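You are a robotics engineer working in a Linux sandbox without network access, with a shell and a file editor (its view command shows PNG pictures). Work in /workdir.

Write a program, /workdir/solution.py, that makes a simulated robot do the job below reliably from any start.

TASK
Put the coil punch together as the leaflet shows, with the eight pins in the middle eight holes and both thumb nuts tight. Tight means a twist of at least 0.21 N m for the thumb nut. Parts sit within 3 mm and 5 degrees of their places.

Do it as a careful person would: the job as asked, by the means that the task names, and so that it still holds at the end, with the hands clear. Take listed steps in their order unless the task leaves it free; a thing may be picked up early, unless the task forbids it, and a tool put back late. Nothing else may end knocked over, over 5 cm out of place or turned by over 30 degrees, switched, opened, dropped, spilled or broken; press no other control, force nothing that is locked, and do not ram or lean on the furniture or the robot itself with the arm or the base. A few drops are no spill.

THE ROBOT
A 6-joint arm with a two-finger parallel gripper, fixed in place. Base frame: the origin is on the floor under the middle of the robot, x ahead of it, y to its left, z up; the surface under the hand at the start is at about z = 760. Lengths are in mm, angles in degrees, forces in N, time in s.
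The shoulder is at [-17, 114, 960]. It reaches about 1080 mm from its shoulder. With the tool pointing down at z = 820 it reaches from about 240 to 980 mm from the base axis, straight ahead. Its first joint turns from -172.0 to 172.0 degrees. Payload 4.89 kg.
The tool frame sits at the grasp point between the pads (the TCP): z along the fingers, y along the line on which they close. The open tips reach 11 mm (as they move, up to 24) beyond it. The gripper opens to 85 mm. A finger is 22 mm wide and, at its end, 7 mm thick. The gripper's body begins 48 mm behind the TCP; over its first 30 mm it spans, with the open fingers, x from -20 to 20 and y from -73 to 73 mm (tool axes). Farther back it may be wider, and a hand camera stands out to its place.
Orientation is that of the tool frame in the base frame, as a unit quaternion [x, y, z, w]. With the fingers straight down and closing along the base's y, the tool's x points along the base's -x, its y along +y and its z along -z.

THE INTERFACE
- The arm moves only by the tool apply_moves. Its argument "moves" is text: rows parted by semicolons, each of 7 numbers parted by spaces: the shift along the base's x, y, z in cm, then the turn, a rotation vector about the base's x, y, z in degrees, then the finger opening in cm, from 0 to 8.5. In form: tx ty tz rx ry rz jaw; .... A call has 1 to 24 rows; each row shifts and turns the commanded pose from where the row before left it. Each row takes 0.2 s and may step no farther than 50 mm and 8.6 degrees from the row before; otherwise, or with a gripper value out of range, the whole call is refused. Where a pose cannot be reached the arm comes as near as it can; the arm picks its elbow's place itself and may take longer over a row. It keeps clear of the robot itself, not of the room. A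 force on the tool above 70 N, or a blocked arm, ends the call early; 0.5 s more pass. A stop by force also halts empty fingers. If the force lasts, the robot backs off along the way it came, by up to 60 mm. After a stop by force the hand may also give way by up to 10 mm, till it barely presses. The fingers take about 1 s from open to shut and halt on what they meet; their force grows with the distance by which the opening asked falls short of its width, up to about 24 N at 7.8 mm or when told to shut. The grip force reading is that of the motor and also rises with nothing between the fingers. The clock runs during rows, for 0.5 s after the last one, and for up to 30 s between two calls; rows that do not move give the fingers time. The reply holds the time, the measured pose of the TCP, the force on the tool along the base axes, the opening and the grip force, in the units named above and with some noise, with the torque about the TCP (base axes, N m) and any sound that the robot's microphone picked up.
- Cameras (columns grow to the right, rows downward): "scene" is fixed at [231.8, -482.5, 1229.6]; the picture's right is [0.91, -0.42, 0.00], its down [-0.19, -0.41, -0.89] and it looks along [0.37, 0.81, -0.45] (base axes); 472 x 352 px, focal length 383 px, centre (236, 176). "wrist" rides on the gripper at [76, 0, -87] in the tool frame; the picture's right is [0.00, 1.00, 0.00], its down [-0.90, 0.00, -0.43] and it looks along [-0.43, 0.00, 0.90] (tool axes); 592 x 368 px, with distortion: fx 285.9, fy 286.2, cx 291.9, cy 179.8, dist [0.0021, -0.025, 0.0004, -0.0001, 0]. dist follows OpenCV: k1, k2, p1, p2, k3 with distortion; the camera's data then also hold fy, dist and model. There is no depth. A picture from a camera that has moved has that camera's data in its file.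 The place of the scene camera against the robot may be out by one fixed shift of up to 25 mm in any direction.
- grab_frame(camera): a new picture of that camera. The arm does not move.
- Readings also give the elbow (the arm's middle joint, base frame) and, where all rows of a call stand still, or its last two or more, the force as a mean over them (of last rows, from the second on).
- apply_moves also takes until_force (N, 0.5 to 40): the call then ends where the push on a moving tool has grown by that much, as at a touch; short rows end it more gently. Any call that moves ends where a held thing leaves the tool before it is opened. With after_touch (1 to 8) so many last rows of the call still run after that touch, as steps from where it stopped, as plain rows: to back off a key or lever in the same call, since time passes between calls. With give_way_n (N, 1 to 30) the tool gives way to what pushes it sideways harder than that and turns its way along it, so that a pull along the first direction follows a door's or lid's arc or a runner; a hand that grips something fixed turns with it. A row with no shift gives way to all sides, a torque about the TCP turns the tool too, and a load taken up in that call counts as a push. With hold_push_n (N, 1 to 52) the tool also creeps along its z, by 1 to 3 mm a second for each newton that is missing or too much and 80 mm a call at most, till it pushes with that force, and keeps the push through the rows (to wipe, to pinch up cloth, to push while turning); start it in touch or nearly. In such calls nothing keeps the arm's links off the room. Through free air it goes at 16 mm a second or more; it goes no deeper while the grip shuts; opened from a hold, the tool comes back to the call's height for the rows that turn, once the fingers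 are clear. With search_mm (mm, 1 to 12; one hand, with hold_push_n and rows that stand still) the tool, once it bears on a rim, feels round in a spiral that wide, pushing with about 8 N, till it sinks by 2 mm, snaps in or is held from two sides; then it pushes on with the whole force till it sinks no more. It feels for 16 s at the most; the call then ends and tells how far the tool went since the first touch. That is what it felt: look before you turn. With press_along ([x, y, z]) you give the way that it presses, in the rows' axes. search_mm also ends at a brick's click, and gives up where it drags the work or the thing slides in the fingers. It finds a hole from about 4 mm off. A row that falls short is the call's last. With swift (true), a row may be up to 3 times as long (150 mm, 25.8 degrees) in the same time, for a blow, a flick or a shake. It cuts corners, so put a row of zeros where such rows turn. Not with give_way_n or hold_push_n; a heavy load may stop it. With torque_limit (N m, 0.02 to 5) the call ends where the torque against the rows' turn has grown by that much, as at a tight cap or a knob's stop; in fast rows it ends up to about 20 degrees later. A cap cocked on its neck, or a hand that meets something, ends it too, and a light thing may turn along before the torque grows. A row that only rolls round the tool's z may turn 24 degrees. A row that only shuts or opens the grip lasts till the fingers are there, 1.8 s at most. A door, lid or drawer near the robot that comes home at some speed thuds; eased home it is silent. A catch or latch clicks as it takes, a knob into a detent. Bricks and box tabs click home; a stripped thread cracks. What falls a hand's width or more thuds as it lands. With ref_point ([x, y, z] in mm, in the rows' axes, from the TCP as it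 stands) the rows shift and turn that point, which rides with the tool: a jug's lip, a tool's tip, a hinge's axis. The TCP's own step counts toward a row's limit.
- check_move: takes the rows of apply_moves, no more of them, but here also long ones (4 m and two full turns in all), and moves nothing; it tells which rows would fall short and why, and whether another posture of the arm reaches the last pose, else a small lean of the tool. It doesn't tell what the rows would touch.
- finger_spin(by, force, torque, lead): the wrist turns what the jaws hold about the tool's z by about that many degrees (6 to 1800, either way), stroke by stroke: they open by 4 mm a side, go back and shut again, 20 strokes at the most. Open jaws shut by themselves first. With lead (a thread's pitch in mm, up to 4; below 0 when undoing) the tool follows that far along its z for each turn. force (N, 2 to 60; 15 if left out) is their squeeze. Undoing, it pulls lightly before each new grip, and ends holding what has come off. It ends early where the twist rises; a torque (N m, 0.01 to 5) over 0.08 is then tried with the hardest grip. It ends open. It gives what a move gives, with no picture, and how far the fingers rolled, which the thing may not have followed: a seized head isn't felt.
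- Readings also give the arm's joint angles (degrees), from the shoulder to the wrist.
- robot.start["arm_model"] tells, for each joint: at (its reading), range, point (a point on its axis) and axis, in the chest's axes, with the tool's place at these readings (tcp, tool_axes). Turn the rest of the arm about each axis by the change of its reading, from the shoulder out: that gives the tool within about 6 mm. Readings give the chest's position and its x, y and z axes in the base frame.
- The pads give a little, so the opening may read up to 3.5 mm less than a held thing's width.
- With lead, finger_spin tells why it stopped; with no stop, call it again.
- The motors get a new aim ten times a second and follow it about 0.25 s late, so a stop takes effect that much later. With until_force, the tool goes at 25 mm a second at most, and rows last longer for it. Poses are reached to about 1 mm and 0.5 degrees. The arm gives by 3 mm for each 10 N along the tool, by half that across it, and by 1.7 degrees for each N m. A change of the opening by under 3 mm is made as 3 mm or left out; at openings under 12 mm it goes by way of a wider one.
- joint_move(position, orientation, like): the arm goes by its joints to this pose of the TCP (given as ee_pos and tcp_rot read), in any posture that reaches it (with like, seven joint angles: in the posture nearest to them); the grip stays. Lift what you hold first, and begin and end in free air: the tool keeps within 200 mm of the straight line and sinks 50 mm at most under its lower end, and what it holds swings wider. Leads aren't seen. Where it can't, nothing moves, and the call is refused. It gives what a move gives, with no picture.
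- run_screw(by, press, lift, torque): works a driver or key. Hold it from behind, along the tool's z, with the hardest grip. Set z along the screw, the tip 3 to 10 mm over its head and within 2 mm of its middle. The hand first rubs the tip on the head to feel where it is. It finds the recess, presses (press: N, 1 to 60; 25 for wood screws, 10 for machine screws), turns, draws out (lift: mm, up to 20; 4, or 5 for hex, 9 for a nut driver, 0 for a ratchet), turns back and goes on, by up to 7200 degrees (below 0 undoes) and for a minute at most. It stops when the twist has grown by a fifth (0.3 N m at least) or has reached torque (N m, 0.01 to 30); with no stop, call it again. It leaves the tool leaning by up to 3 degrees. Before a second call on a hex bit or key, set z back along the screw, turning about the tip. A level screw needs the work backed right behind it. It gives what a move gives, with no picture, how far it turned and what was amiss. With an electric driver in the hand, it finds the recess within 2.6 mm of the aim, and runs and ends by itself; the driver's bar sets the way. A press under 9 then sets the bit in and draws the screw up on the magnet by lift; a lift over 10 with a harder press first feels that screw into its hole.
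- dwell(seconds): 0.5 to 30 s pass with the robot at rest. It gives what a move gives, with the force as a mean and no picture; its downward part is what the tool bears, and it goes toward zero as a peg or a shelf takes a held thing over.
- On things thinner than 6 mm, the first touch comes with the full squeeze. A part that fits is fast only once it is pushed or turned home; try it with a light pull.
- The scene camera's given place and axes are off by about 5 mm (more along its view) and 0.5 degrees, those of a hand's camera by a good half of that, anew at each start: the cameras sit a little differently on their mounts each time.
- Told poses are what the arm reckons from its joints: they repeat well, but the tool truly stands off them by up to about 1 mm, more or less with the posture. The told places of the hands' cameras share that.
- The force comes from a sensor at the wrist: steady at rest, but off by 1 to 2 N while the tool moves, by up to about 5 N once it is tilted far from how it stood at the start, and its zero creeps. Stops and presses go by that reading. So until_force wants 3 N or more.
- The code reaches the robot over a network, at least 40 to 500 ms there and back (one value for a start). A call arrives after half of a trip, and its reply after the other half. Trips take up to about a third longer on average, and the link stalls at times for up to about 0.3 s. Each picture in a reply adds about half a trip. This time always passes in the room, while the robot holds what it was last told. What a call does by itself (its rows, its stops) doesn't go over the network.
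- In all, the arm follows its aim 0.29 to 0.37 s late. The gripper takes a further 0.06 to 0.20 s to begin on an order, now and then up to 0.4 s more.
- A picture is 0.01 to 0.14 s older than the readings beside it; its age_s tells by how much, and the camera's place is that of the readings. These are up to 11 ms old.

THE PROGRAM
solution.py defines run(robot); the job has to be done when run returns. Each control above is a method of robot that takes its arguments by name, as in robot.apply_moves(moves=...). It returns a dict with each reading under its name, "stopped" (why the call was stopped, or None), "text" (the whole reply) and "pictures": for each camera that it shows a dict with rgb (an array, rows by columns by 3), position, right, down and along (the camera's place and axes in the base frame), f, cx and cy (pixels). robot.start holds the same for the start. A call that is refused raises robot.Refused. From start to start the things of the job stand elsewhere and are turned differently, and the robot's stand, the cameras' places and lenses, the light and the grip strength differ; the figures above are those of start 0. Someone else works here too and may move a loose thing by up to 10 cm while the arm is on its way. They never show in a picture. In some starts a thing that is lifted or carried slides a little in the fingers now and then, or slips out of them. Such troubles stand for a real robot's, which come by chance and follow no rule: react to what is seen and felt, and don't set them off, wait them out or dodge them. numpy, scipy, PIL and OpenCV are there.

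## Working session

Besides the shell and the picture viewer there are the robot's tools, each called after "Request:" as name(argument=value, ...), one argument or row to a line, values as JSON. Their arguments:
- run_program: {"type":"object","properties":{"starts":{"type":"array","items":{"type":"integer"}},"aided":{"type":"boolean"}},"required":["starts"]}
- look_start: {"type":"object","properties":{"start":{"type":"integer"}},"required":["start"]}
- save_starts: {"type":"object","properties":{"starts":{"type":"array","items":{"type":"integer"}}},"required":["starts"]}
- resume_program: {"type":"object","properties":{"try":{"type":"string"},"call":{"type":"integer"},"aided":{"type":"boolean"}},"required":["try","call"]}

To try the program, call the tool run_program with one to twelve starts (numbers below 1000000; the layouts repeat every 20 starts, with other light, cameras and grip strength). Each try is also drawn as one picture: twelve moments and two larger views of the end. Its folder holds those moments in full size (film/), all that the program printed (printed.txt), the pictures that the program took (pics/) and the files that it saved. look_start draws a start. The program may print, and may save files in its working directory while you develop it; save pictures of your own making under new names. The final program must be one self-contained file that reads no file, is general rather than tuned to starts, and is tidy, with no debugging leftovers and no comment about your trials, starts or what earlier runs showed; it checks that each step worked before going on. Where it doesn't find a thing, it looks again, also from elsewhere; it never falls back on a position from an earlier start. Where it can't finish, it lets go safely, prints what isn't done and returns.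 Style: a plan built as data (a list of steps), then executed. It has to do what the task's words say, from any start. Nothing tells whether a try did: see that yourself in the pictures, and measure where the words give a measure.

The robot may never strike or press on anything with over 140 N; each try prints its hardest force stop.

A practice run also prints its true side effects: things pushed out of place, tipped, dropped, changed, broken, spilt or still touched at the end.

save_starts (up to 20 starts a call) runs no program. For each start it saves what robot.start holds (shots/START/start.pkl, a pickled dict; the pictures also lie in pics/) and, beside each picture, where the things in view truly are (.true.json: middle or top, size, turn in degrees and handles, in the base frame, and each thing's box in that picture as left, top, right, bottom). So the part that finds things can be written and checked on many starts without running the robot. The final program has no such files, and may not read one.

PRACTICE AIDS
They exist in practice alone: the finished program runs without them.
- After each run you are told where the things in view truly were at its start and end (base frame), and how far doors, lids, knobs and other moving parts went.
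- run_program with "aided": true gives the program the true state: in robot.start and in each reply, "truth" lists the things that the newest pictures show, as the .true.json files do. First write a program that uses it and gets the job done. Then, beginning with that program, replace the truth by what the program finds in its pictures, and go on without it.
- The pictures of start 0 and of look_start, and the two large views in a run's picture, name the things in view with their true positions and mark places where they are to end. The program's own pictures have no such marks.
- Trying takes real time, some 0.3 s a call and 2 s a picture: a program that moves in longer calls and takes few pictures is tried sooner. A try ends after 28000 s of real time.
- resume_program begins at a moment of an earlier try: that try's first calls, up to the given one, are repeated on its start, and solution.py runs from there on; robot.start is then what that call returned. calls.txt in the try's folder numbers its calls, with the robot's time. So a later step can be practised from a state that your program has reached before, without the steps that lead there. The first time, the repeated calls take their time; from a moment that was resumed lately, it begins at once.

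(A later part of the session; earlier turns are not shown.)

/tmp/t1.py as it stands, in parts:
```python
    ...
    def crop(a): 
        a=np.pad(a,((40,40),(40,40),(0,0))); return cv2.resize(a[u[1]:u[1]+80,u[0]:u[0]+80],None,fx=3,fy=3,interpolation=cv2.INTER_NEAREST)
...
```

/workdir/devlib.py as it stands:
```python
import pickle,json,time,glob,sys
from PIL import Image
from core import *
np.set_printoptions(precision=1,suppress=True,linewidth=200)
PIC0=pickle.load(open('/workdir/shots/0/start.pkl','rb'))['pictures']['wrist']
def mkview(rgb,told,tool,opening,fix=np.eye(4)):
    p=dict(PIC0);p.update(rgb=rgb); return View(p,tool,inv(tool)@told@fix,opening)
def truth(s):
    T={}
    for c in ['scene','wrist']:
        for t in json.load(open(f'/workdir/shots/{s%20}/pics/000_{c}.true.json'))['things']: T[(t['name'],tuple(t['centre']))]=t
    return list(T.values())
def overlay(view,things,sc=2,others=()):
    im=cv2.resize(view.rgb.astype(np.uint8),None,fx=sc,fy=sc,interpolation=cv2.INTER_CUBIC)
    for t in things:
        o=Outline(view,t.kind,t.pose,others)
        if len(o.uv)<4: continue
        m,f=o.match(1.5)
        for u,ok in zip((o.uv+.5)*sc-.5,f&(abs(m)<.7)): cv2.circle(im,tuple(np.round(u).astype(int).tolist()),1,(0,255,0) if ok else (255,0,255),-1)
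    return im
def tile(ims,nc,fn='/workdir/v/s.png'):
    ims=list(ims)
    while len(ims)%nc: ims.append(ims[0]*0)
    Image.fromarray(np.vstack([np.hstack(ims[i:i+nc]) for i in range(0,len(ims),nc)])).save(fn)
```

Request:
run_program(
  starts=[153,154,155,156,157,158,159,160,161,162],
)

```text
start 153: the program ran to its end; ended at 1664 s after 742 calls; force stops 0; side effects: none; picture: runs/066_start153/film.png
truly, at the start (base frame, mm): punch base middle [756.0, 210.0, 823.0], turned -89.0 degrees; chip tray middle [969.0, -19.0, 775.0], turned 73.0 degrees; paper stop middle [577.0, 186.0, 770.0], turned -7.0 degrees; stripper plate middle [613.0, 490.0, 777.0], turned -56.0 degrees; pin carrier middle [667.0, 526.0, 780.0], turned -56.0 degrees; pressure bar middle [721.0, 563.0, 784.0], turned -56.0 degrees; punch pin middle [741.0, 13.0, 790.0], turned -106.0 degrees; punch pin middle [733.0, -16.0, 790.0], turned -106.0 degrees; punch pin middle [724.0, -45.0, 790.0], turned -106.0 degrees; punch pin middle [716.0, -74.0, 790.0], turned -106.0 degrees; punch pin middle [775.0, 3.0, 790.0], turned -106.0 degrees; punch pin middle [767.0, -26.0, 790.0], turned -106.0 degrees; punch pin middle [759.0, -55.0, 790.0], turned -106.0 degrees; punch pin middle [750.0, -84.0, 790.0], turned -106.0 degrees; die spring middle [877.0, 232.0, 772.0], turned -75.0 degrees; die spring middle [659.0, 170.0, 772.0], turned 124.0 degrees
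truly, at the end (base frame, mm): punch base middle [756.0, 210.0, 823.0], turned -89.0 degrees; chip tray middle [730.0, 209.0, 783.0], turned -89.0 degrees; paper stop middle [722.0, 272.0, 810.0], turned -89.0 degrees; stripper plate middle [781.0, 210.0, 806.0], turned -89.0 degrees; pin carrier middle [781.0, 210.0, 840.0], turned -89.0 degrees; pressure bar middle [781.0, 210.0, 856.0], turned -89.0 degrees; punch pin middle [782.0, 166.0, 830.0], turned 11.0 degrees; die spring middle [779.0, 308.0, 821.0], turned -87.0 degrees; die spring middle [783.0, 113.0, 821.0], turned 112.0 degrees; thumb nut middle [779.0, 308.0, 874.0], turned -83.0 degrees; thumb nut middle [783.0, 112.0, 874.0], turned -110.0 degrees; pin block middle [746.0, -35.0, 774.0], turned -106.0 degrees; leaflet middle [1030.0, 331.0, 893.0], turned -88.0 degrees; purple notebook middle [831.0, -214.0, 771.0], turned -100.0 degrees; purple notebook middle [829.0, -226.0, 778.0], turned 80.0 degrees; purple notebook middle [829.0, -226.0, 764.0], turned 80.0 degrees
spring 1 on its post: the die spring has slipped out of the fingers
The coil punch is put together.

start 154: the program ran to its end; ended at 1535 s after 714 calls; force stops 0; side effects: none; picture: runs/066_start154/film.png
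truly, at the start (base frame, mm): punch base middle [833.0, 137.0, 823.0], turned -78.0 degrees; chip tray middle [917.0, -126.0, 775.0], turned -100.0 degrees; paper stop middle [672.0, 57.0, 770.0], turned -113.0 degrees; stripper plate middle [716.0, 445.0, 777.0], turned -92.0 degrees; pin carrier middle [781.0, 443.0, 780.0], turned -92.0 degrees; pressure bar middle [846.0, 440.0, 784.0], turned -92.0 degrees; punch pin middle [757.0, -78.0, 790.0], turned -91.0 degrees; punch pin middle [756.0, -108.0, 790.0], turned -91.0 degrees; punch pin middle [756.0, -138.0, 790.0], turned -91.0 degrees; punch pin middle [755.0, -168.0, 790.0], turned -91.0 degrees; punch pin middle [793.0, -78.0, 790.0], turned -91.0 degrees; punch pin middle [792.0, -108.0, 790.0], turned -91.0 degrees; punch pin middle [792.0, -138.0, 790.0], turned -91.0 degrees; punch pin middle [791.0, -168.0, 790.0], turned -91.0 degrees; die spring middle [669.0, 194.0, 772.0], turned -58.0 degrees; die spring middle [1055.0, -63.0, 772.0], turned 11.0 degrees
truly, at the end (base frame, mm): punch base middle [833.0, 137.0, 823.0], turned -78.0 degrees; chip tray middle [808.0, 131.0, 783.0], turned -78.0 degrees; paper stop middle [789.0, 191.0, 810.0], turned -78.0 degrees; stripper plate middle [858.0, 142.0, 806.0], turned -78.0 degrees; pin carrier middle [858.0, 142.0, 840.0], turned -78.0 degrees; pressure bar middle [858.0, 142.0, 856.0], turned 102.0 degrees; punch pin middle [856.0, 148.0, 830.0], turned 102.0 degrees; punch pin middle [862.0, 123.0, 830.0], turned 103.0 degrees; punch pin middle [867.0, 98.0, 830.0], turned 42.0 degrees; punch pin middle [859.0, 136.0, 830.0], turned 142.0 degrees; punch pin middle [864.0, 111.0, 830.0], turned 22.0 degrees; die spring middle [837.0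, 239.0, 821.0], turned -58.0 degrees; die spring middle [879.0, 46.0, 821.0], turned -20.0 degrees; thumb nut middle [837.0, 238.0, 874.0], turned -83.0 degrees; thumb nut middle [879.0, 47.0, 874.0], turned -105.0 degrees; pin block middle [774.0, -123.0, 774.0], turned -91.0 degrees
spring 2 on its post: the fingers did not get hold of the die spring
The coil punch is put together.

start 155: the program ran to its end; ended at 1697 s after 688 calls; force stops 0; side effects: none; picture: runs/066_start155/film.png
truly, at the start (base frame, mm): punch base middle [738.0, 215.0, 823.0], turned -91.0 degrees; chip tray middle [905.0, 34.0, 775.0], turned -177.0 degrees; paper stop middle [612.0, -22.0, 770.0], turned -5.0 degrees; stripper plate middle [663.0, 511.0, 777.0], turned -90.0 degrees; pin carrier middle [728.0, 511.0, 780.0], turned -90.0 degrees; pressure bar middle [510.0, 529.0, 770.0], turned 108.0 degrees; punch pin middle [687.0, 10.0, 790.0], turned -78.0 degrees; punch pin middle [693.0, -19.0, 790.0], turned -78.0 degrees; punch pin middle [699.0, -49.0, 790.0], turned -78.0 degrees; punch pin middle [705.0, -78.0, 790.0], turned -78.0 degrees; punch pin middle [722.0, 17.0, 790.0], turned -78.0 degrees; punch pin middle [728.0, -12.0, 790.0], turned -78.0 degrees; punch pin middle [734.0, -41.0, 790.0], turned -78.0 degrees; punch pin middle [741.0, -71.0, 790.0], turned -78.0 degrees; die spring middle [467.0, -25.0, 772.0], turned -23.0 degrees; die spring middle [613.0, 333.0, 772.0], turned 9.0 degrees
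truly, at the end (base frame, mm): punch base middle [738.0, 215.0, 823.0], turned -91.0 degrees; chip tray middle [712.0, 215.0, 783.0], turned -91.0 degrees; paper stop middle [707.0, 278.0, 810.0], turned 89.0 degrees; stripper plate middle [763.0, 214.0, 806.0], turned -91.0 degrees; pin carrier middle [763.0, 214.0, 840.0], turned -91.0 degrees; pressure bar middle [763.0, 214.0, 856.0], turned 89.0 degrees; die spring middle [762.0, 117.0, 821.0], turned -14.0 degrees; die spring middle [764.0, 312.0, 821.0], turned 17.0 degrees; thumb nut middle [765.0, 312.0, 874.0], turned 25.0 degrees; thumb nut middle [762.0, 116.0, 874.0], turned 131.0 degrees; pin block middle [714.0, -30.0, 774.0], turned -78.0 degrees; leaflet middle [980.0, 355.0, 893.0], turned -96.0 degrees; purple notebook middle [781.0, -214.0, 771.0], turned -100.0 degrees; purple notebook middle [779.0, -226.0, 778.0], turned 80.0 degrees; purple notebook middle [779.0, -226.0, 764.0], turned 80.0 degrees; bar rest middle [728.0, 511.0, 767.0], turned -90.0 degrees
thumb nut 1 tight: the thumb nut has slipped out of the fingers
The coil punch is put together.

start 156: the program ran to its end; ended at 1396 s after 610 calls; force stops 0; side effects: none; picture: runs/066_start156/film.png
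truly, at the start (base frame, mm): punch base middle [621.0, 204.0, 823.0], turned 6.0 degrees; chip tray middle [944.0, -73.0, 775.0], turned 31.0 degrees; paper stop middle [591.0, -190.0, 770.0], turned 44.0 degrees; stripper plate middle [626.0, 420.0, 777.0], turned -90.0 degrees; pin carrier middle [691.0, 420.0, 780.0], turned -90.0 degrees; pressure bar middle [756.0, 420.0, 784.0], turned -90.0 degrees; punch pin middle [717.0, -68.0, 790.0], turned -116.0 degrees; punch pin middle [704.0, -95.0, 790.0], turned -116.0 degrees; punch pin middle [691.0, -122.0, 790.0], turned -116.0 degrees; punch pin middle [678.0, -150.0, 790.0], turned -116.0 degrees; punch pin middle [749.0, -84.0, 790.0], turned -116.0 degrees; punch pin middle [736.0, -111.0, 790.0], turned -116.0 degrees; punch pin middle [723.0, -138.0, 790.0], turned -116.0 degrees; punch pin middle [710.0, -165.0, 790.0], turned -116.0 degrees; die spring middle [617.0, -45.0, 772.0], turned 41.0 degrees; die spring middle [399.0, -84.0, 772.0], turned -156.0 degrees
truly, at the end (base frame, mm): punch base middle [621.0, 204.0, 823.0], turned 6.0 degrees; chip tray middle [623.0, 178.0, 783.0], turned 6.0 degrees; paper stop middle [562.0, 165.0, 810.0], turned 6.0 degrees; stripper plate middle [618.0, 228.0, 806.0], turned 7.0 degrees; pin carrier middle [618.0, 228.0, 840.0], turned 6.0 degrees; pressure bar middle [618.0, 228.0, 856.0], turned -174.0 degrees; punch pin middle [574.0, 223.0, 830.0], turned 146.0 degrees; punch pin middle [587.0, 224.0, 830.0], turned 145.0 degrees; punch pin middle [613.0, 227.0, 830.0], turned 146.0 degrees; punch pin middle [650.0, 232.0, 830.0], turned -74.0 degrees; punch pin middle [600.0, 226.0, 830.0], turned -160.0 degrees; punch pin middle [624.0, 229.0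, 830.0], turned -174.0 degrees; punch pin middle [638.0, 230.0, 830.0], turned -165.0 degrees; punch pin middle [663.0, 233.0, 830.0], turned -73.0 degrees; die spring middle [521.0, 218.0, 821.0], turned 68.0 degrees; die spring middle [715.0, 240.0, 821.0], turned -107.0 degrees
The coil punch is put together.

start 157: the program ran to its end; ended at 1367 s after 629 calls; force stops 0; side effects: none; picture: runs/066_start157/film.png
truly, at the start (base frame, mm): punch base middle [628.0, 295.0, 823.0], turned 124.0 degrees; chip tray middle [976.0, 52.0, 775.0], turned -88.0 degrees; paper stop middle [602.0, -90.0, 770.0], turned 78.0 degrees; stripper plate middle [583.0, 583.0, 777.0], turned -79.0 degrees; pin carrier middle [647.0, 595.0, 780.0], turned -79.0 degrees; pressure bar middle [711.0, 607.0, 784.0], turned -79.0 degrees; punch pin middle [676.0, 120.0, 790.0], turned -101.0 degrees; punch pin middle [671.0, 91.0, 790.0], turned -101.0 degrees; punch pin middle [665.0, 61.0, 790.0], turned -101.0 degrees; punch pin middle [660.0, 32.0, 790.0], turned -101.0 degrees; punch pin middle [712.0, 114.0, 790.0], turned -101.0 degrees; punch pin middle [706.0, 84.0, 790.0], turned -101.0 degrees; punch pin middle [701.0, 55.0, 790.0], turned -101.0 degrees; punch pin middle [695.0, 25.0, 790.0], turned -101.0 degrees; die spring middle [504.0, 92.0, 772.0], turned 78.0 degrees; die spring middle [485.0, -29.0, 772.0], turned 124.0 degrees
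truly, at the end (base frame, mm): punch base middle [628.0, 295.0, 823.0], turned 124.0 degrees; paper stop middle [689.0, 261.0, 810.0], turned 124.0 degrees; stripper plate middle [608.0, 281.0, 806.0], turned 124.0 degrees; pin carrier middle [607.0, 281.0, 840.0], turned 124.0 degrees; pressure bar middle [607.0, 282.0, 856.0], turned 124.0 degrees; punch pin middle [632.0, 244.0, 830.0], turned -97.0 degrees; punch pin middle [624.0, 255.0, 830.0], turned -56.0 degrees; die spring middle [662.0, 201.0, 821.0], turned 81.0 degrees; die spring middle [553.0, 363.0, 821.0], turned 148.0 degrees; thumb nut middle [553.0, 362.0, 874.0], turned -140.0 degrees; thumb nut middle [662.0, 200.0, 874.0], turned -144.0 degrees; bar rest middle [647.0, 595.0, 767.0], turned -79.0 degrees; pin block middle [686.0, 73.0, 774.0], turned -101.0 degrees; leaflet middle [945.0, 434.0, 893.0], turned -91.0 degrees
The coil punch is put together.

start 158: the program ran to its end; ended at 1399 s after 671 calls; force stops 0; side effects: none; picture: runs/066_start158/film.png
truly, at the start (base frame, mm): punch base middle [550.0, 101.0, 823.0], turned -20.0 degrees; chip tray middle [910.0, -126.0, 775.0], turned 148.0 degrees; paper stop middle [757.0, -123.0, 770.0], turned -124.0 degrees; stripper plate middle [564.0, 449.0, 777.0], turned -108.0 degrees; pin carrier middle [626.0, 429.0, 780.0], turned -108.0 degrees; pressure bar middle [688.0, 409.0, 784.0], turned -108.0 degrees; punch pin middle [647.0, -144.0, 790.0], turned -113.0 degrees; die spring middle [563.0, -61.0, 772.0], turned -124.0 degrees; die spring middle [440.0, -154.0, 772.0], turned 151.0 degrees; thumb nut middle [524.0, -140.0, 767.0], turned -118.0 degrees; thumb nut middle [513.0, -241.0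, 767.0], turned -92.0 degrees
truly, at the end (base frame, mm): punch base middle [550.0, 101.0, 823.0], turned -20.0 degrees; chip tray middle [541.0, 77.0, 783.0], turned -20.0 degrees; paper stop middle [480.0, 93.0, 810.0], turned -20.0 degrees; stripper plate middle [559.0, 125.0, 806.0], turned -20.0 degrees; pin carrier middle [559.0, 125.0, 840.0], turned -20.0 degrees; pressure bar middle [558.0, 125.0, 856.0], turned 160.0 degrees; thumb nut middle [467.0, 159.0, 874.0], turned -92.0 degrees; thumb nut middle [651.0, 91.0, 874.0], turned -106.0 degrees; pin block middle [648.0, -96.0, 774.0], turned -113.0 degrees; leaflet middle [876.0, 235.0, 893.0], turned -91.0 degrees; bar rest middle [626.0, 429.0, 767.0], turned -108.0 degrees
The coil punch is put together.

start 159: the program ran to its end; ended at 1549 s after 707 calls; force stops 0; side effects: none; picture: runs/066_start159/film.png
truly, at the start (base frame, mm): punch base middle [580.0, 357.0, 823.0], turned 177.0 degrees; chip tray middle [865.0, 62.0, 775.0], turned -110.0 degrees; paper stop middle [480.0, 224.0, 770.0], turned -7.0 degrees; stripper plate middle [590.0, 595.0, 777.0], turned -96.0 degrees; pin carrier middle [654.0, 588.0, 780.0], turned -96.0 degrees; pressure bar middle [719.0, 582.0, 784.0], turned -96.0 degrees; punch pin middle [683.0, 192.0, 790.0], turned -90.0 degrees; punch pin middle [683.0, 162.0, 790.0], turned -90.0 degrees; punch pin middle [683.0, 132.0, 790.0], turned -90.0 degrees; punch pin middle [683.0, 102.0, 790.0], turned -90.0 degrees; punch pin middle [719.0, 192.0, 790.0], turned -90.0 degrees; punch pin middle [719.0, 162.0, 790.0], turned -90.0 degrees; punch pin middle [719.0, 132.0, 790.0], turned -90.0 degrees; punch pin middle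 [719.0, 102.0, 790.0], turned -90.0 degrees; die spring middle [772.0, 264.0, 772.0], turned 55.0 degrees; die spring middle [623.0, 222.0, 772.0], turned 39.0 degrees
truly, at the end (base frame, mm): punch base middle [519.0, 324.0, 823.0], turned -159.0 degrees; chip tray middle [510.0, 348.0, 783.0], turned -158.0 degrees; paper stop middle [565.0, 376.0, 810.0], turned 21.0 degrees; stripper plate middle [528.0, 301.0, 806.0], turned -159.0 degrees; pin carrier middle [527.0, 300.0, 840.0], turned -159.0 degrees; pressure bar middle [527.0, 300.0, 856.0], turned -159.0 degrees; punch pin middle [569.0, 316.0, 830.0], turned -19.0 degrees; punch pin middle [557.0, 311.0, 830.0], turned -19.0 degrees; punch pin middle [533.0, 302.0, 830.0], turned -19.0 degrees; punch pin middle [510.0, 293.0, 830.0], turned -59.0 degrees; punch pin middle [545.0, 307.0, 830.0], turned 21.0 degrees; punch pin middle [522.0, 297.0, 830.0], turned 21.0 degrees; punch pin middle [498.0, 288.0, 830.0], turned 21.0 degrees; punch pin middle [486.0, 284.0, 830.0], turned -57.0 degrees; die spring middle [437.0, 265.0, 821.0], turned 36.0 degrees; die spring middle [619.0, 336.0, 821.0], turned 78.0 degrees
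The coil punch is put together.

start 160: the program ran to its end; ended at 1344 s after 660 calls; force stops 0; side effects: none; picture: runs/066_start160/film.png
truly, at the start (base frame, mm): punch base middle [603.0, 352.0, 823.0], turned 41.0 degrees; chip tray middle [783.0, 71.0, 775.0], turned -87.0 degrees; paper stop middle [465.0, 135.0, 770.0], turned -8.0 degrees; stripper plate middle [566.0, 625.0, 777.0], turned -58.0 degrees; pin carrier middle [622.0, 659.0, 780.0], turned -58.0 degrees; pressure bar middle [677.0, 693.0, 784.0], turned -58.0 degrees; punch pin middle [620.0, 133.0, 790.0], turned -93.0 degrees; punch pin middle [619.0, 103.0, 790.0], turned -93.0 degrees; punch pin middle [617.0, 73.0, 790.0], turned -93.0 degrees; punch pin middle [615.0, 43.0, 790.0], turned -93.0 degrees; punch pin middle [656.0, 131.0, 790.0], turned -93.0 degrees; punch pin middle [655.0, 101.0, 790.0], turned -93.0 degrees; punch pin middle [653.0, 71.0, 790.0], turned -93.0 degrees; punch pin middle [651.0, 41.0, 790.0], turned -93.0 degrees; die spring middle [551.0, 112.0, 772.0], turned 6.0 degrees; die spring middle [439.0, 15.0, 772.0], turned -79.0 degrees
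truly, at the end (base frame, mm): punch base middle [603.0, 352.0, 823.0], turned 41.0 degrees; chip tray middle [620.0, 333.0, 783.0], turned 41.0 degrees; paper stop middle [577.0, 287.0, 810.0], turned -139.0 degrees; stripper plate middle [586.0, 371.0, 806.0], turned 41.0 degrees; pin carrier middle [586.0, 372.0, 840.0], turned 41.0 degrees; pressure bar middle [587.0, 371.0, 856.0], turned 41.0 degrees; die spring middle [512.0, 307.0, 821.0], turned -33.0 degrees; thumb nut middle [512.0, 307.0, 874.0], turned -97.0 degrees; thumb nut middle [660.0, 435.0, 874.0], turned 30.0 degrees; leaflet middle [923.0, 404.0, 893.0], turned -93.0 degrees; bar rest middle [622.0, 659.0, 767.0], turned -58.0 degrees; pin block middle [636.0, 87.0, 774.0], turned -93.0 degrees
The coil punch is put together.

start 161: the program ran to its end; ended at 1444 s after 647 calls; force stops 0; side effects: none; picture: runs/066_start161/film.png
truly, at the start (base frame, mm): punch base middle [700.0, 161.0, 823.0], turned -90.0 degrees; chip tray middle [1010.0, -80.0, 775.0], turned 37.0 degrees; paper stop middle [484.0, -203.0, 770.0], turned -69.0 degrees; stripper plate middle [598.0, 491.0, 777.0], turned -80.0 degrees; pin carrier middle [662.0, 503.0, 780.0], turned -80.0 degrees; pressure bar middle [814.0, 421.0, 770.0], turned 85.0 degrees; punch pin middle [715.0, -25.0, 790.0], turned -85.0 degrees; punch pin middle [718.0, -55.0, 790.0], turned -85.0 degrees; punch pin middle [721.0, -85.0, 790.0], turned -85.0 degrees; punch pin middle [724.0, -115.0, 790.0], turned -85.0 degrees; punch pin middle [751.0, -22.0, 790.0], turned -85.0 degrees; punch pin middle [754.0, -52.0, 790.0], turned -85.0 degrees; punch pin middle [757.0, -82.0, 790.0], turned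 -85.0 degrees; punch pin middle [759.0, -111.0, 790.0], turned -85.0 degrees; die spring middle [595.0, 200.0, 772.0], turned -130.0 degrees; die spring middle [538.0, 204.0, 772.0], turned -106.0 degrees
truly, at the end (base frame, mm): punch base middle [699.0, 161.0, 823.0], turned -91.0 degrees; chip tray middle [673.0, 161.0, 783.0], turned -90.0 degrees; paper stop middle [668.0, 223.0, 810.0], turned -90.0 degrees; stripper plate middle [725.0, 160.0, 806.0], turned -91.0 degrees; pin carrier middle [725.0, 161.0, 840.0], turned -91.0 degrees; pressure bar middle [725.0, 160.0, 856.0], turned 89.0 degrees; die spring middle [723.0, 62.0, 821.0], turned -139.0 degrees; thumb nut middle [725.0, 259.0, 874.0], turned -180.0 degrees; thumb nut middle [724.0, 63.0, 874.0], turned -106.0 degrees; pin block middle [737.0, -68.0, 774.0], turned -85.0 degrees; leaflet middle [956.0, 337.0, 893.0], turned -88.0 degrees; purple notebook middle [781.0, -264.0, 771.0], turned -100.0 degrees; purple notebook middle [779.0, -276.0, 778.0], turned 80.0 degrees; purple notebook middle [779.0, -276.0, 764.0], turned 80.0 degrees
The coil punch is put together.

start 162: the program ran to its end; ended at 2277 s after 974 calls; force stops 0; side effects: none; picture: runs/066_start162/film.png
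truly, at the start (base frame, mm): punch base middle [728.0, 342.0, 823.0], turned -94.0 degrees; chip tray middle [846.0, 74.0, 775.0], turned -166.0 degrees; paper stop middle [493.0, -7.0, 770.0], turned -27.0 degrees; stripper plate middle [603.0, 684.0, 777.0], turned -122.0 degrees; pin carrier middle [658.0, 650.0, 780.0], turned -122.0 degrees; pressure bar middle [713.0, 616.0, 784.0], turned -122.0 degrees; punch pin middle [655.0, 146.0, 790.0], turned -89.0 degrees; punch pin middle [656.0, 116.0, 790.0], turned -89.0 degrees; punch pin middle [656.0, 86.0, 790.0], turned -89.0 degrees; punch pin middle [656.0, 56.0, 790.0], turned -89.0 degrees; punch pin middle [691.0, 146.0, 790.0], turned -89.0 degrees; punch pin middle [692.0, 116.0, 790.0], turned -89.0 degrees; punch pin middle [692.0, 86.0, 790.0], turned -89.0 degrees; punch pin middle [692.0, 56.0, 790.0], turned -89.0 degrees; die spring middle [568.0, 464.0, 772.0], turned 25.0 degrees; die spring middle [598.0, 379.0, 772.0], turned 83.0 degrees
truly, at the end (base frame, mm): punch base middle [727.0, 342.0, 823.0], turned -94.0 degrees; chip tray middle [701.0, 345.0, 783.0], turned -94.0 degrees; paper stop middle [700.0, 407.0, 810.0], turned 85.0 degrees; stripper plate middle [752.0, 341.0, 806.0], turned -94.0 degrees; pin carrier middle [753.0, 340.0, 840.0], turned -94.0 degrees; pressure bar middle [752.0, 340.0, 856.0], turned -94.0 degrees; punch pin middle [753.0, 347.0, 830.0], turned -29.0 degrees; punch pin middle [751.0, 321.0, 830.0], turned 99.0 degrees; punch pin middle [750.0, 296.0, 830.0], turned 6.0 degrees; punch pin middle [752.0, 334.0, 830.0], turned 126.0 degrees; punch pin middle [750.0, 309.0, 830.0], turned 6.0 degrees; die spring middle [759.0, 439.0, 821.0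], turned 9.0 degrees; die spring middle [746.0, 243.0, 821.0], turned 93.0 degrees; thumb nut middle [759.0, 438.0, 874.0], turned -75.0 degrees; thumb nut middle [746.0, 243.0, 874.0], turned -77.0 degrees; pin block middle [674.0, 101.0, 774.0], turned -89.0 degrees
chip tray into the slot: the chip tray is not seen in its place
paper stop on the dowels: the fingers did not get hold of the paper stop
stripper plate on the posts: the stripper plate has slipped out of the fingers
stripper plate on the posts: the stripper plate is not seen in its place
pin 4 in its hole: the punch pin has slipped out of the fingers
The coil punch is put together.
```

```bash
cd /workdir && cat t_end.py && python t_end.py 066 && ls runs/066_start158 runs/066_start158/film
```

```text
import glob,json,sys,re
from devlib import *
A=[];B=[]
for d in sorted(glob.glob(f'runs/{sys.argv[1]}_*')):
    fs=sorted(glob.glob(d+'/pics/*_wrist.png'),key=lambda f:int(f.split('/')[-1].split('_')[0]))
    z=np.array([json.load(open(f[:-3]+'json'))['position'][2] for f in fs])-760
    k=[i for i in range(2,len(z)) if abs(z[i]-269)<3 and abs(z[i-1]-252)<3 and abs(z[i-2]-227.5)<3]
    print(d,len(k))
    for L,f in ((A,fs[k[-1]]),(B,fs[-1])):
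        im=np.array(Image.open(f).convert('RGB'))[:330,96:496].copy(); cv2.putText(im,d[-3:],(4,18),0,.6,(255,0,0),2); L.append(im)
tile(A[:5]+B[:5]+A[5:]+B[5:],5)
runs/066_start153 8
runs/066_start154 8
runs/066_start155 8
runs/066_start156 8
runs/066_start157 8
runs/066_start158 8
runs/066_start159 8
runs/066_start160 8
runs/066_start161 8
runs/066_start162 8
runs/066_start158:
calls.txt
film
film.png
pics
printed.txt
solution.py

runs/066_start158/film:
00_0s.png
01_42s.png
02_99s.png
03_148s.png
04_209s.png
05_290s.png
06_444s.png
07_610s.png
08_793s.png
09_929s.png
10_1147s.png
11_1399s.png
```

View /workdir/v/s.png

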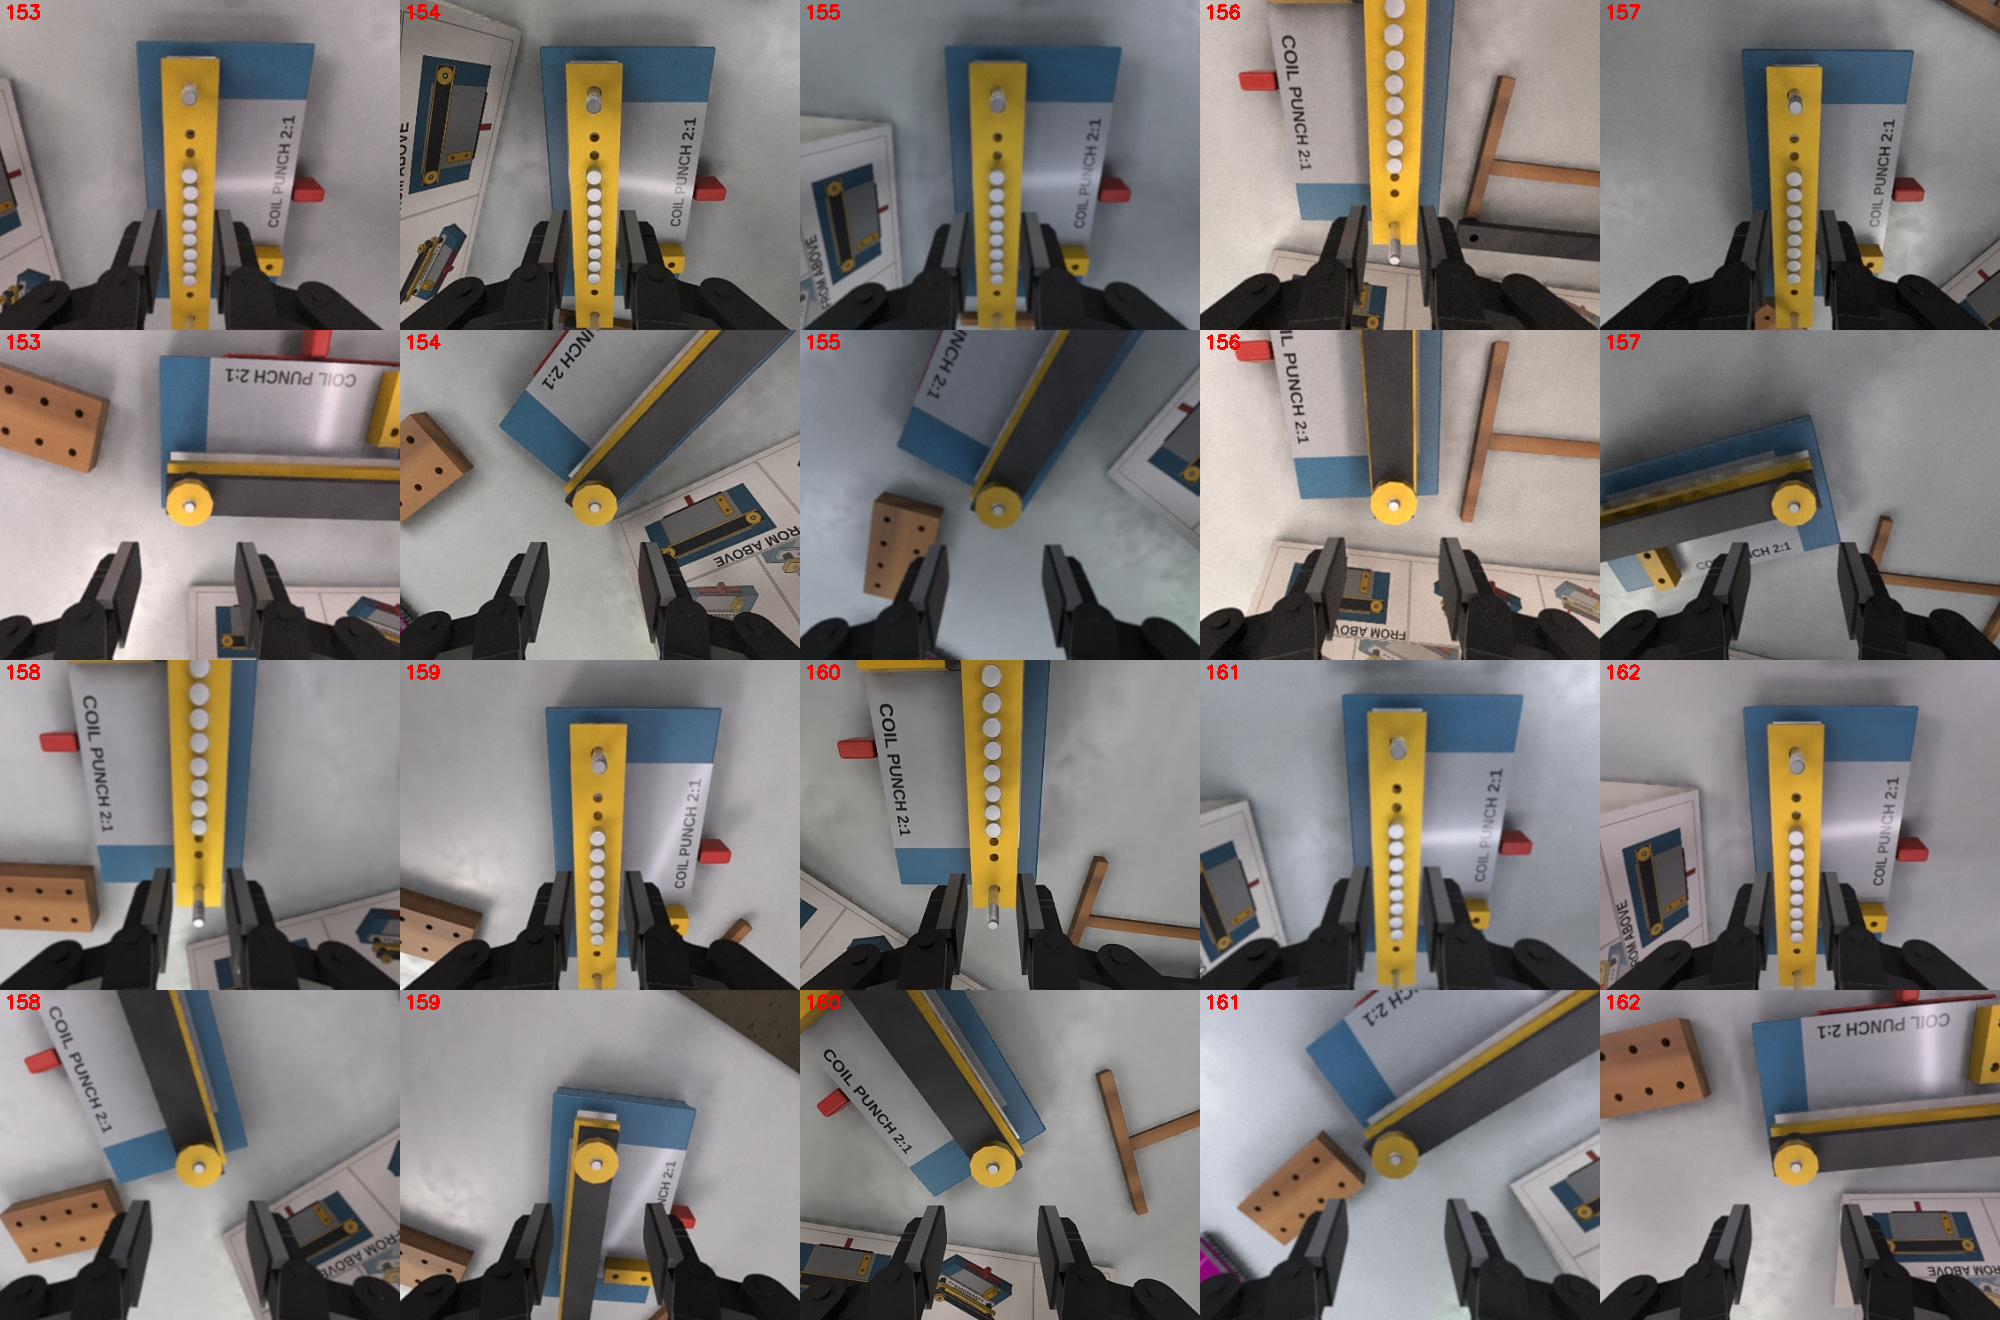

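View /workdir/runs/066_start162/film.png

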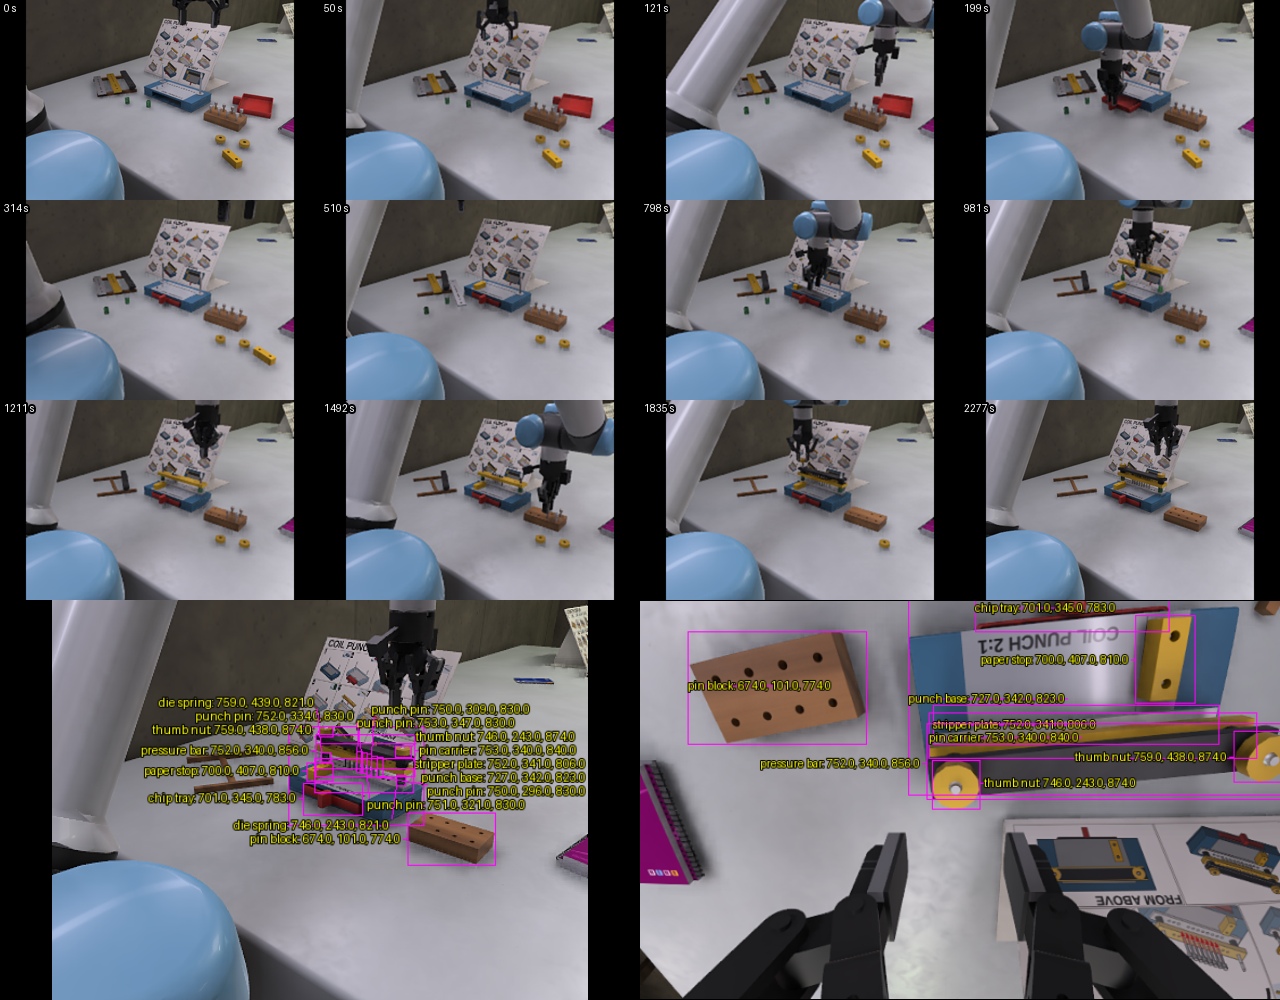

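```bash
cd /workdir && python - <<'E'
from PIL import Image
ims=[Image.open(f'runs/066_start{n}/film.png').convert('RGB').crop((0,600,1280,1000)) for n in (156,157,159)]
o=Image.new('RGB',(1280,1200))
for i,m in enumerate(ims): o.paste(m,(0,400*i))
o.save('v/s.png')
E
grep -h finger_spin runs/066_start156/calls.txt | cut -c1-260; for d in runs/066_start*; do echo $d $(grep -c finger_spin $d/calls.txt); done; md5sum solution.py runs/066_start153/solution.py
```

```text
565 1018.6 s finger_spin
566 1083.6 s finger_spin
567 1122.3 s finger_spin
568 1134.8 s finger_spin
569 1150.2 s finger_spin
602 1261.3 s finger_spin
603 1326.8 s finger_spin
604 1365.4 s finger_spin
605 1378.2 s finger_spin
606 1390.7 s finger_spin
runs/066_start153 10
runs/066_start154 10
runs/066_start155 10
runs/066_start156 10
runs/066_start157 10
runs/066_start158 10
runs/066_start159 10
runs/066_start160 10
runs/066_start161 10
runs/066_start162 10
0750235e4566041d2f68b14ecb728dee  solution.py
0750235e4566041d2f68b14ecb728dee  runs/066_start153/solution.py
```

View /workdir/v/s.png

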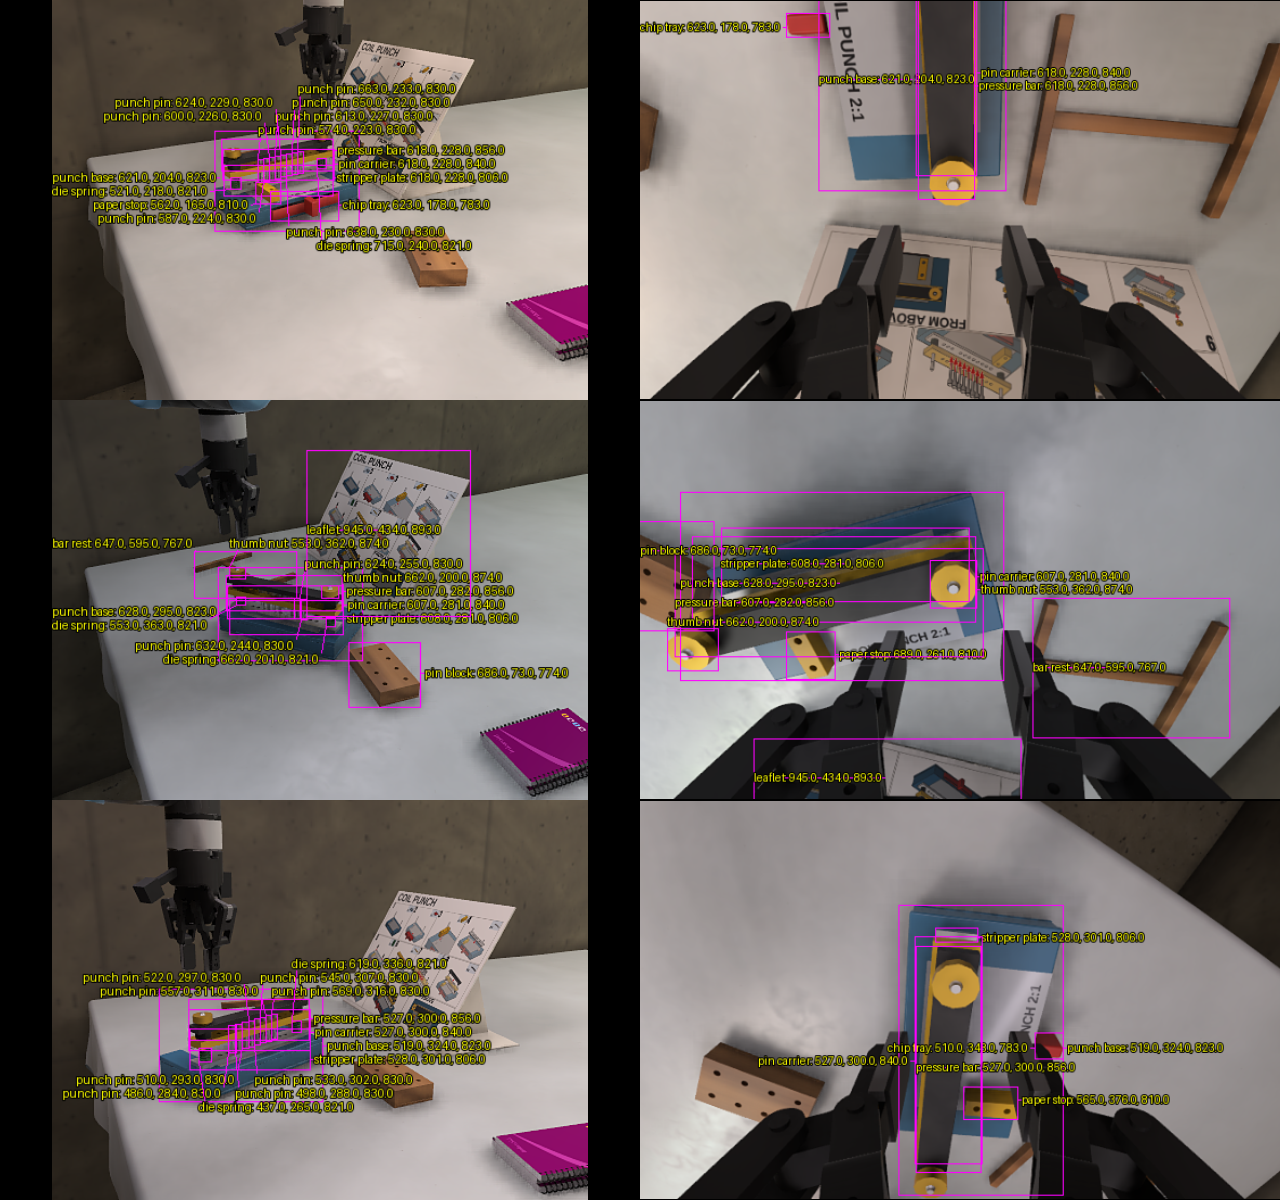

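```bash
cd /workdir && grep -h "spin " runs/061_start144/log.txt | cut -c1-420 | head -5; awk 'length>120' solution.py | wc -l; sed -n 1,30p solution.py; grep -n "#" solution.py | grep -i "start\|trial\|run \|earlier\|debug"
```

```text
[645] spin {'by': 900, 'force': 15, 'torque': 0.28, 'lead': 1.25} {'stopped': None, 'ee_pos': [783.0, 396.8, 899.1], 'wrist_force': [-1.7, 0.3, -0.2], 'mean force': [-1.43, 0.23, -0.2], 'wrist_torque': [-0.05, -0.21, -0.02], 'width': 42.0, 'fingers rolled': 900.0, 'strokes': 7}
[646] spin {'by': 900, 'force': 15, 'torque': 0.28, 'lead': 1.25} {'stopped': None, 'ee_pos': [782.3, 397.1, 896.1], 'wrist_force': [-1.7, 0.4, -0.4], 'mean force': [-1.44, 0.56, -0.59], 'wrist_torque': [-0.06, -0.23, -0.02], 'width': 42.0, 'fingers rolled': 900.0, 'strokes': 7}
[647] spin {'by': 900, 'force': 15, 'torque': 0.28, 'lead': 1.25} {'stopped': 'the twist at the wrist rose to the torque asked for', 'ee_pos': [783.1, 397.0, 894.9], 'wrist_force': [-1.9, 0.7, 0.4], 'mean force': [-1.51, 0.59, 0.05], 'wrist_torque': [-0.1, -0.26, -0.02], 'width': 42.0, 'fingers rolled': 364.0, 'strokes': 5}
[648] spin {'by': 40, 'force': 15, 'torque': 0.42, 'lead': 1.25} {'stopped': 'the twist at the wrist rose to the torque asked for', 'ee_pos': [782.7, 396.8, 895.0], 'wrist_force': [-2.2, -0.1, -0.8], 'mean force': [-2.27, -0.01, -0.44], 'wrist_torque': [0.01, -0.31, -0.02], 'width': 42.0, 'fingers rolled': 0.0, 'strokes': 2}
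[649] spin {'by': 40, 'force': 15, 'torque': 0.42, 'lead': 1.25} {'stopped': 'the twist at the wrist rose to the torque asked for', 'ee_pos': [782.5, 396.7, 894.9], 'wrist_force': [-0.9, 0.1, -0.2], 'mean force': [-1.0, -0.06, 0.11], 'wrist_torque': [-0.01, -0.13, -0.01], 'width': 42.0, 'fingers rolled': 0.0, 'strokes': 2}
0
"""Assembles the coil punch in the order of its leaflet.

Lengths are in mm and angles in degrees. A pose is a 4 x 4 matrix; the frame of a part lies in the
middle of its underside. Parts are found by their colours in pictures of the hand camera and then
measured by fitting their edges, on the table, in the fingers and in their places.
"""
from contextlib import suppress
from copy import copy
from dataclasses import dataclass, field
from functools import cached_property, lru_cache
from itertools import product

import cv2
import numpy as np
from numpy.linalg import inv
from scipy import ndimage
from scipy.spatial import cKDTree
from scipy.spatial.transform import Rotation

TABLE = 760.0


class Trouble(Exception):
    """A step went wrong; it may be tried again."""


# ---------------------------------------------------------------- poses

def pose(x=0.0, y=0.0, z=0.0, yaw=0.0):
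    c, s = np.cos(np.radians(yaw)), np.sin(np.radians(yaw))
```

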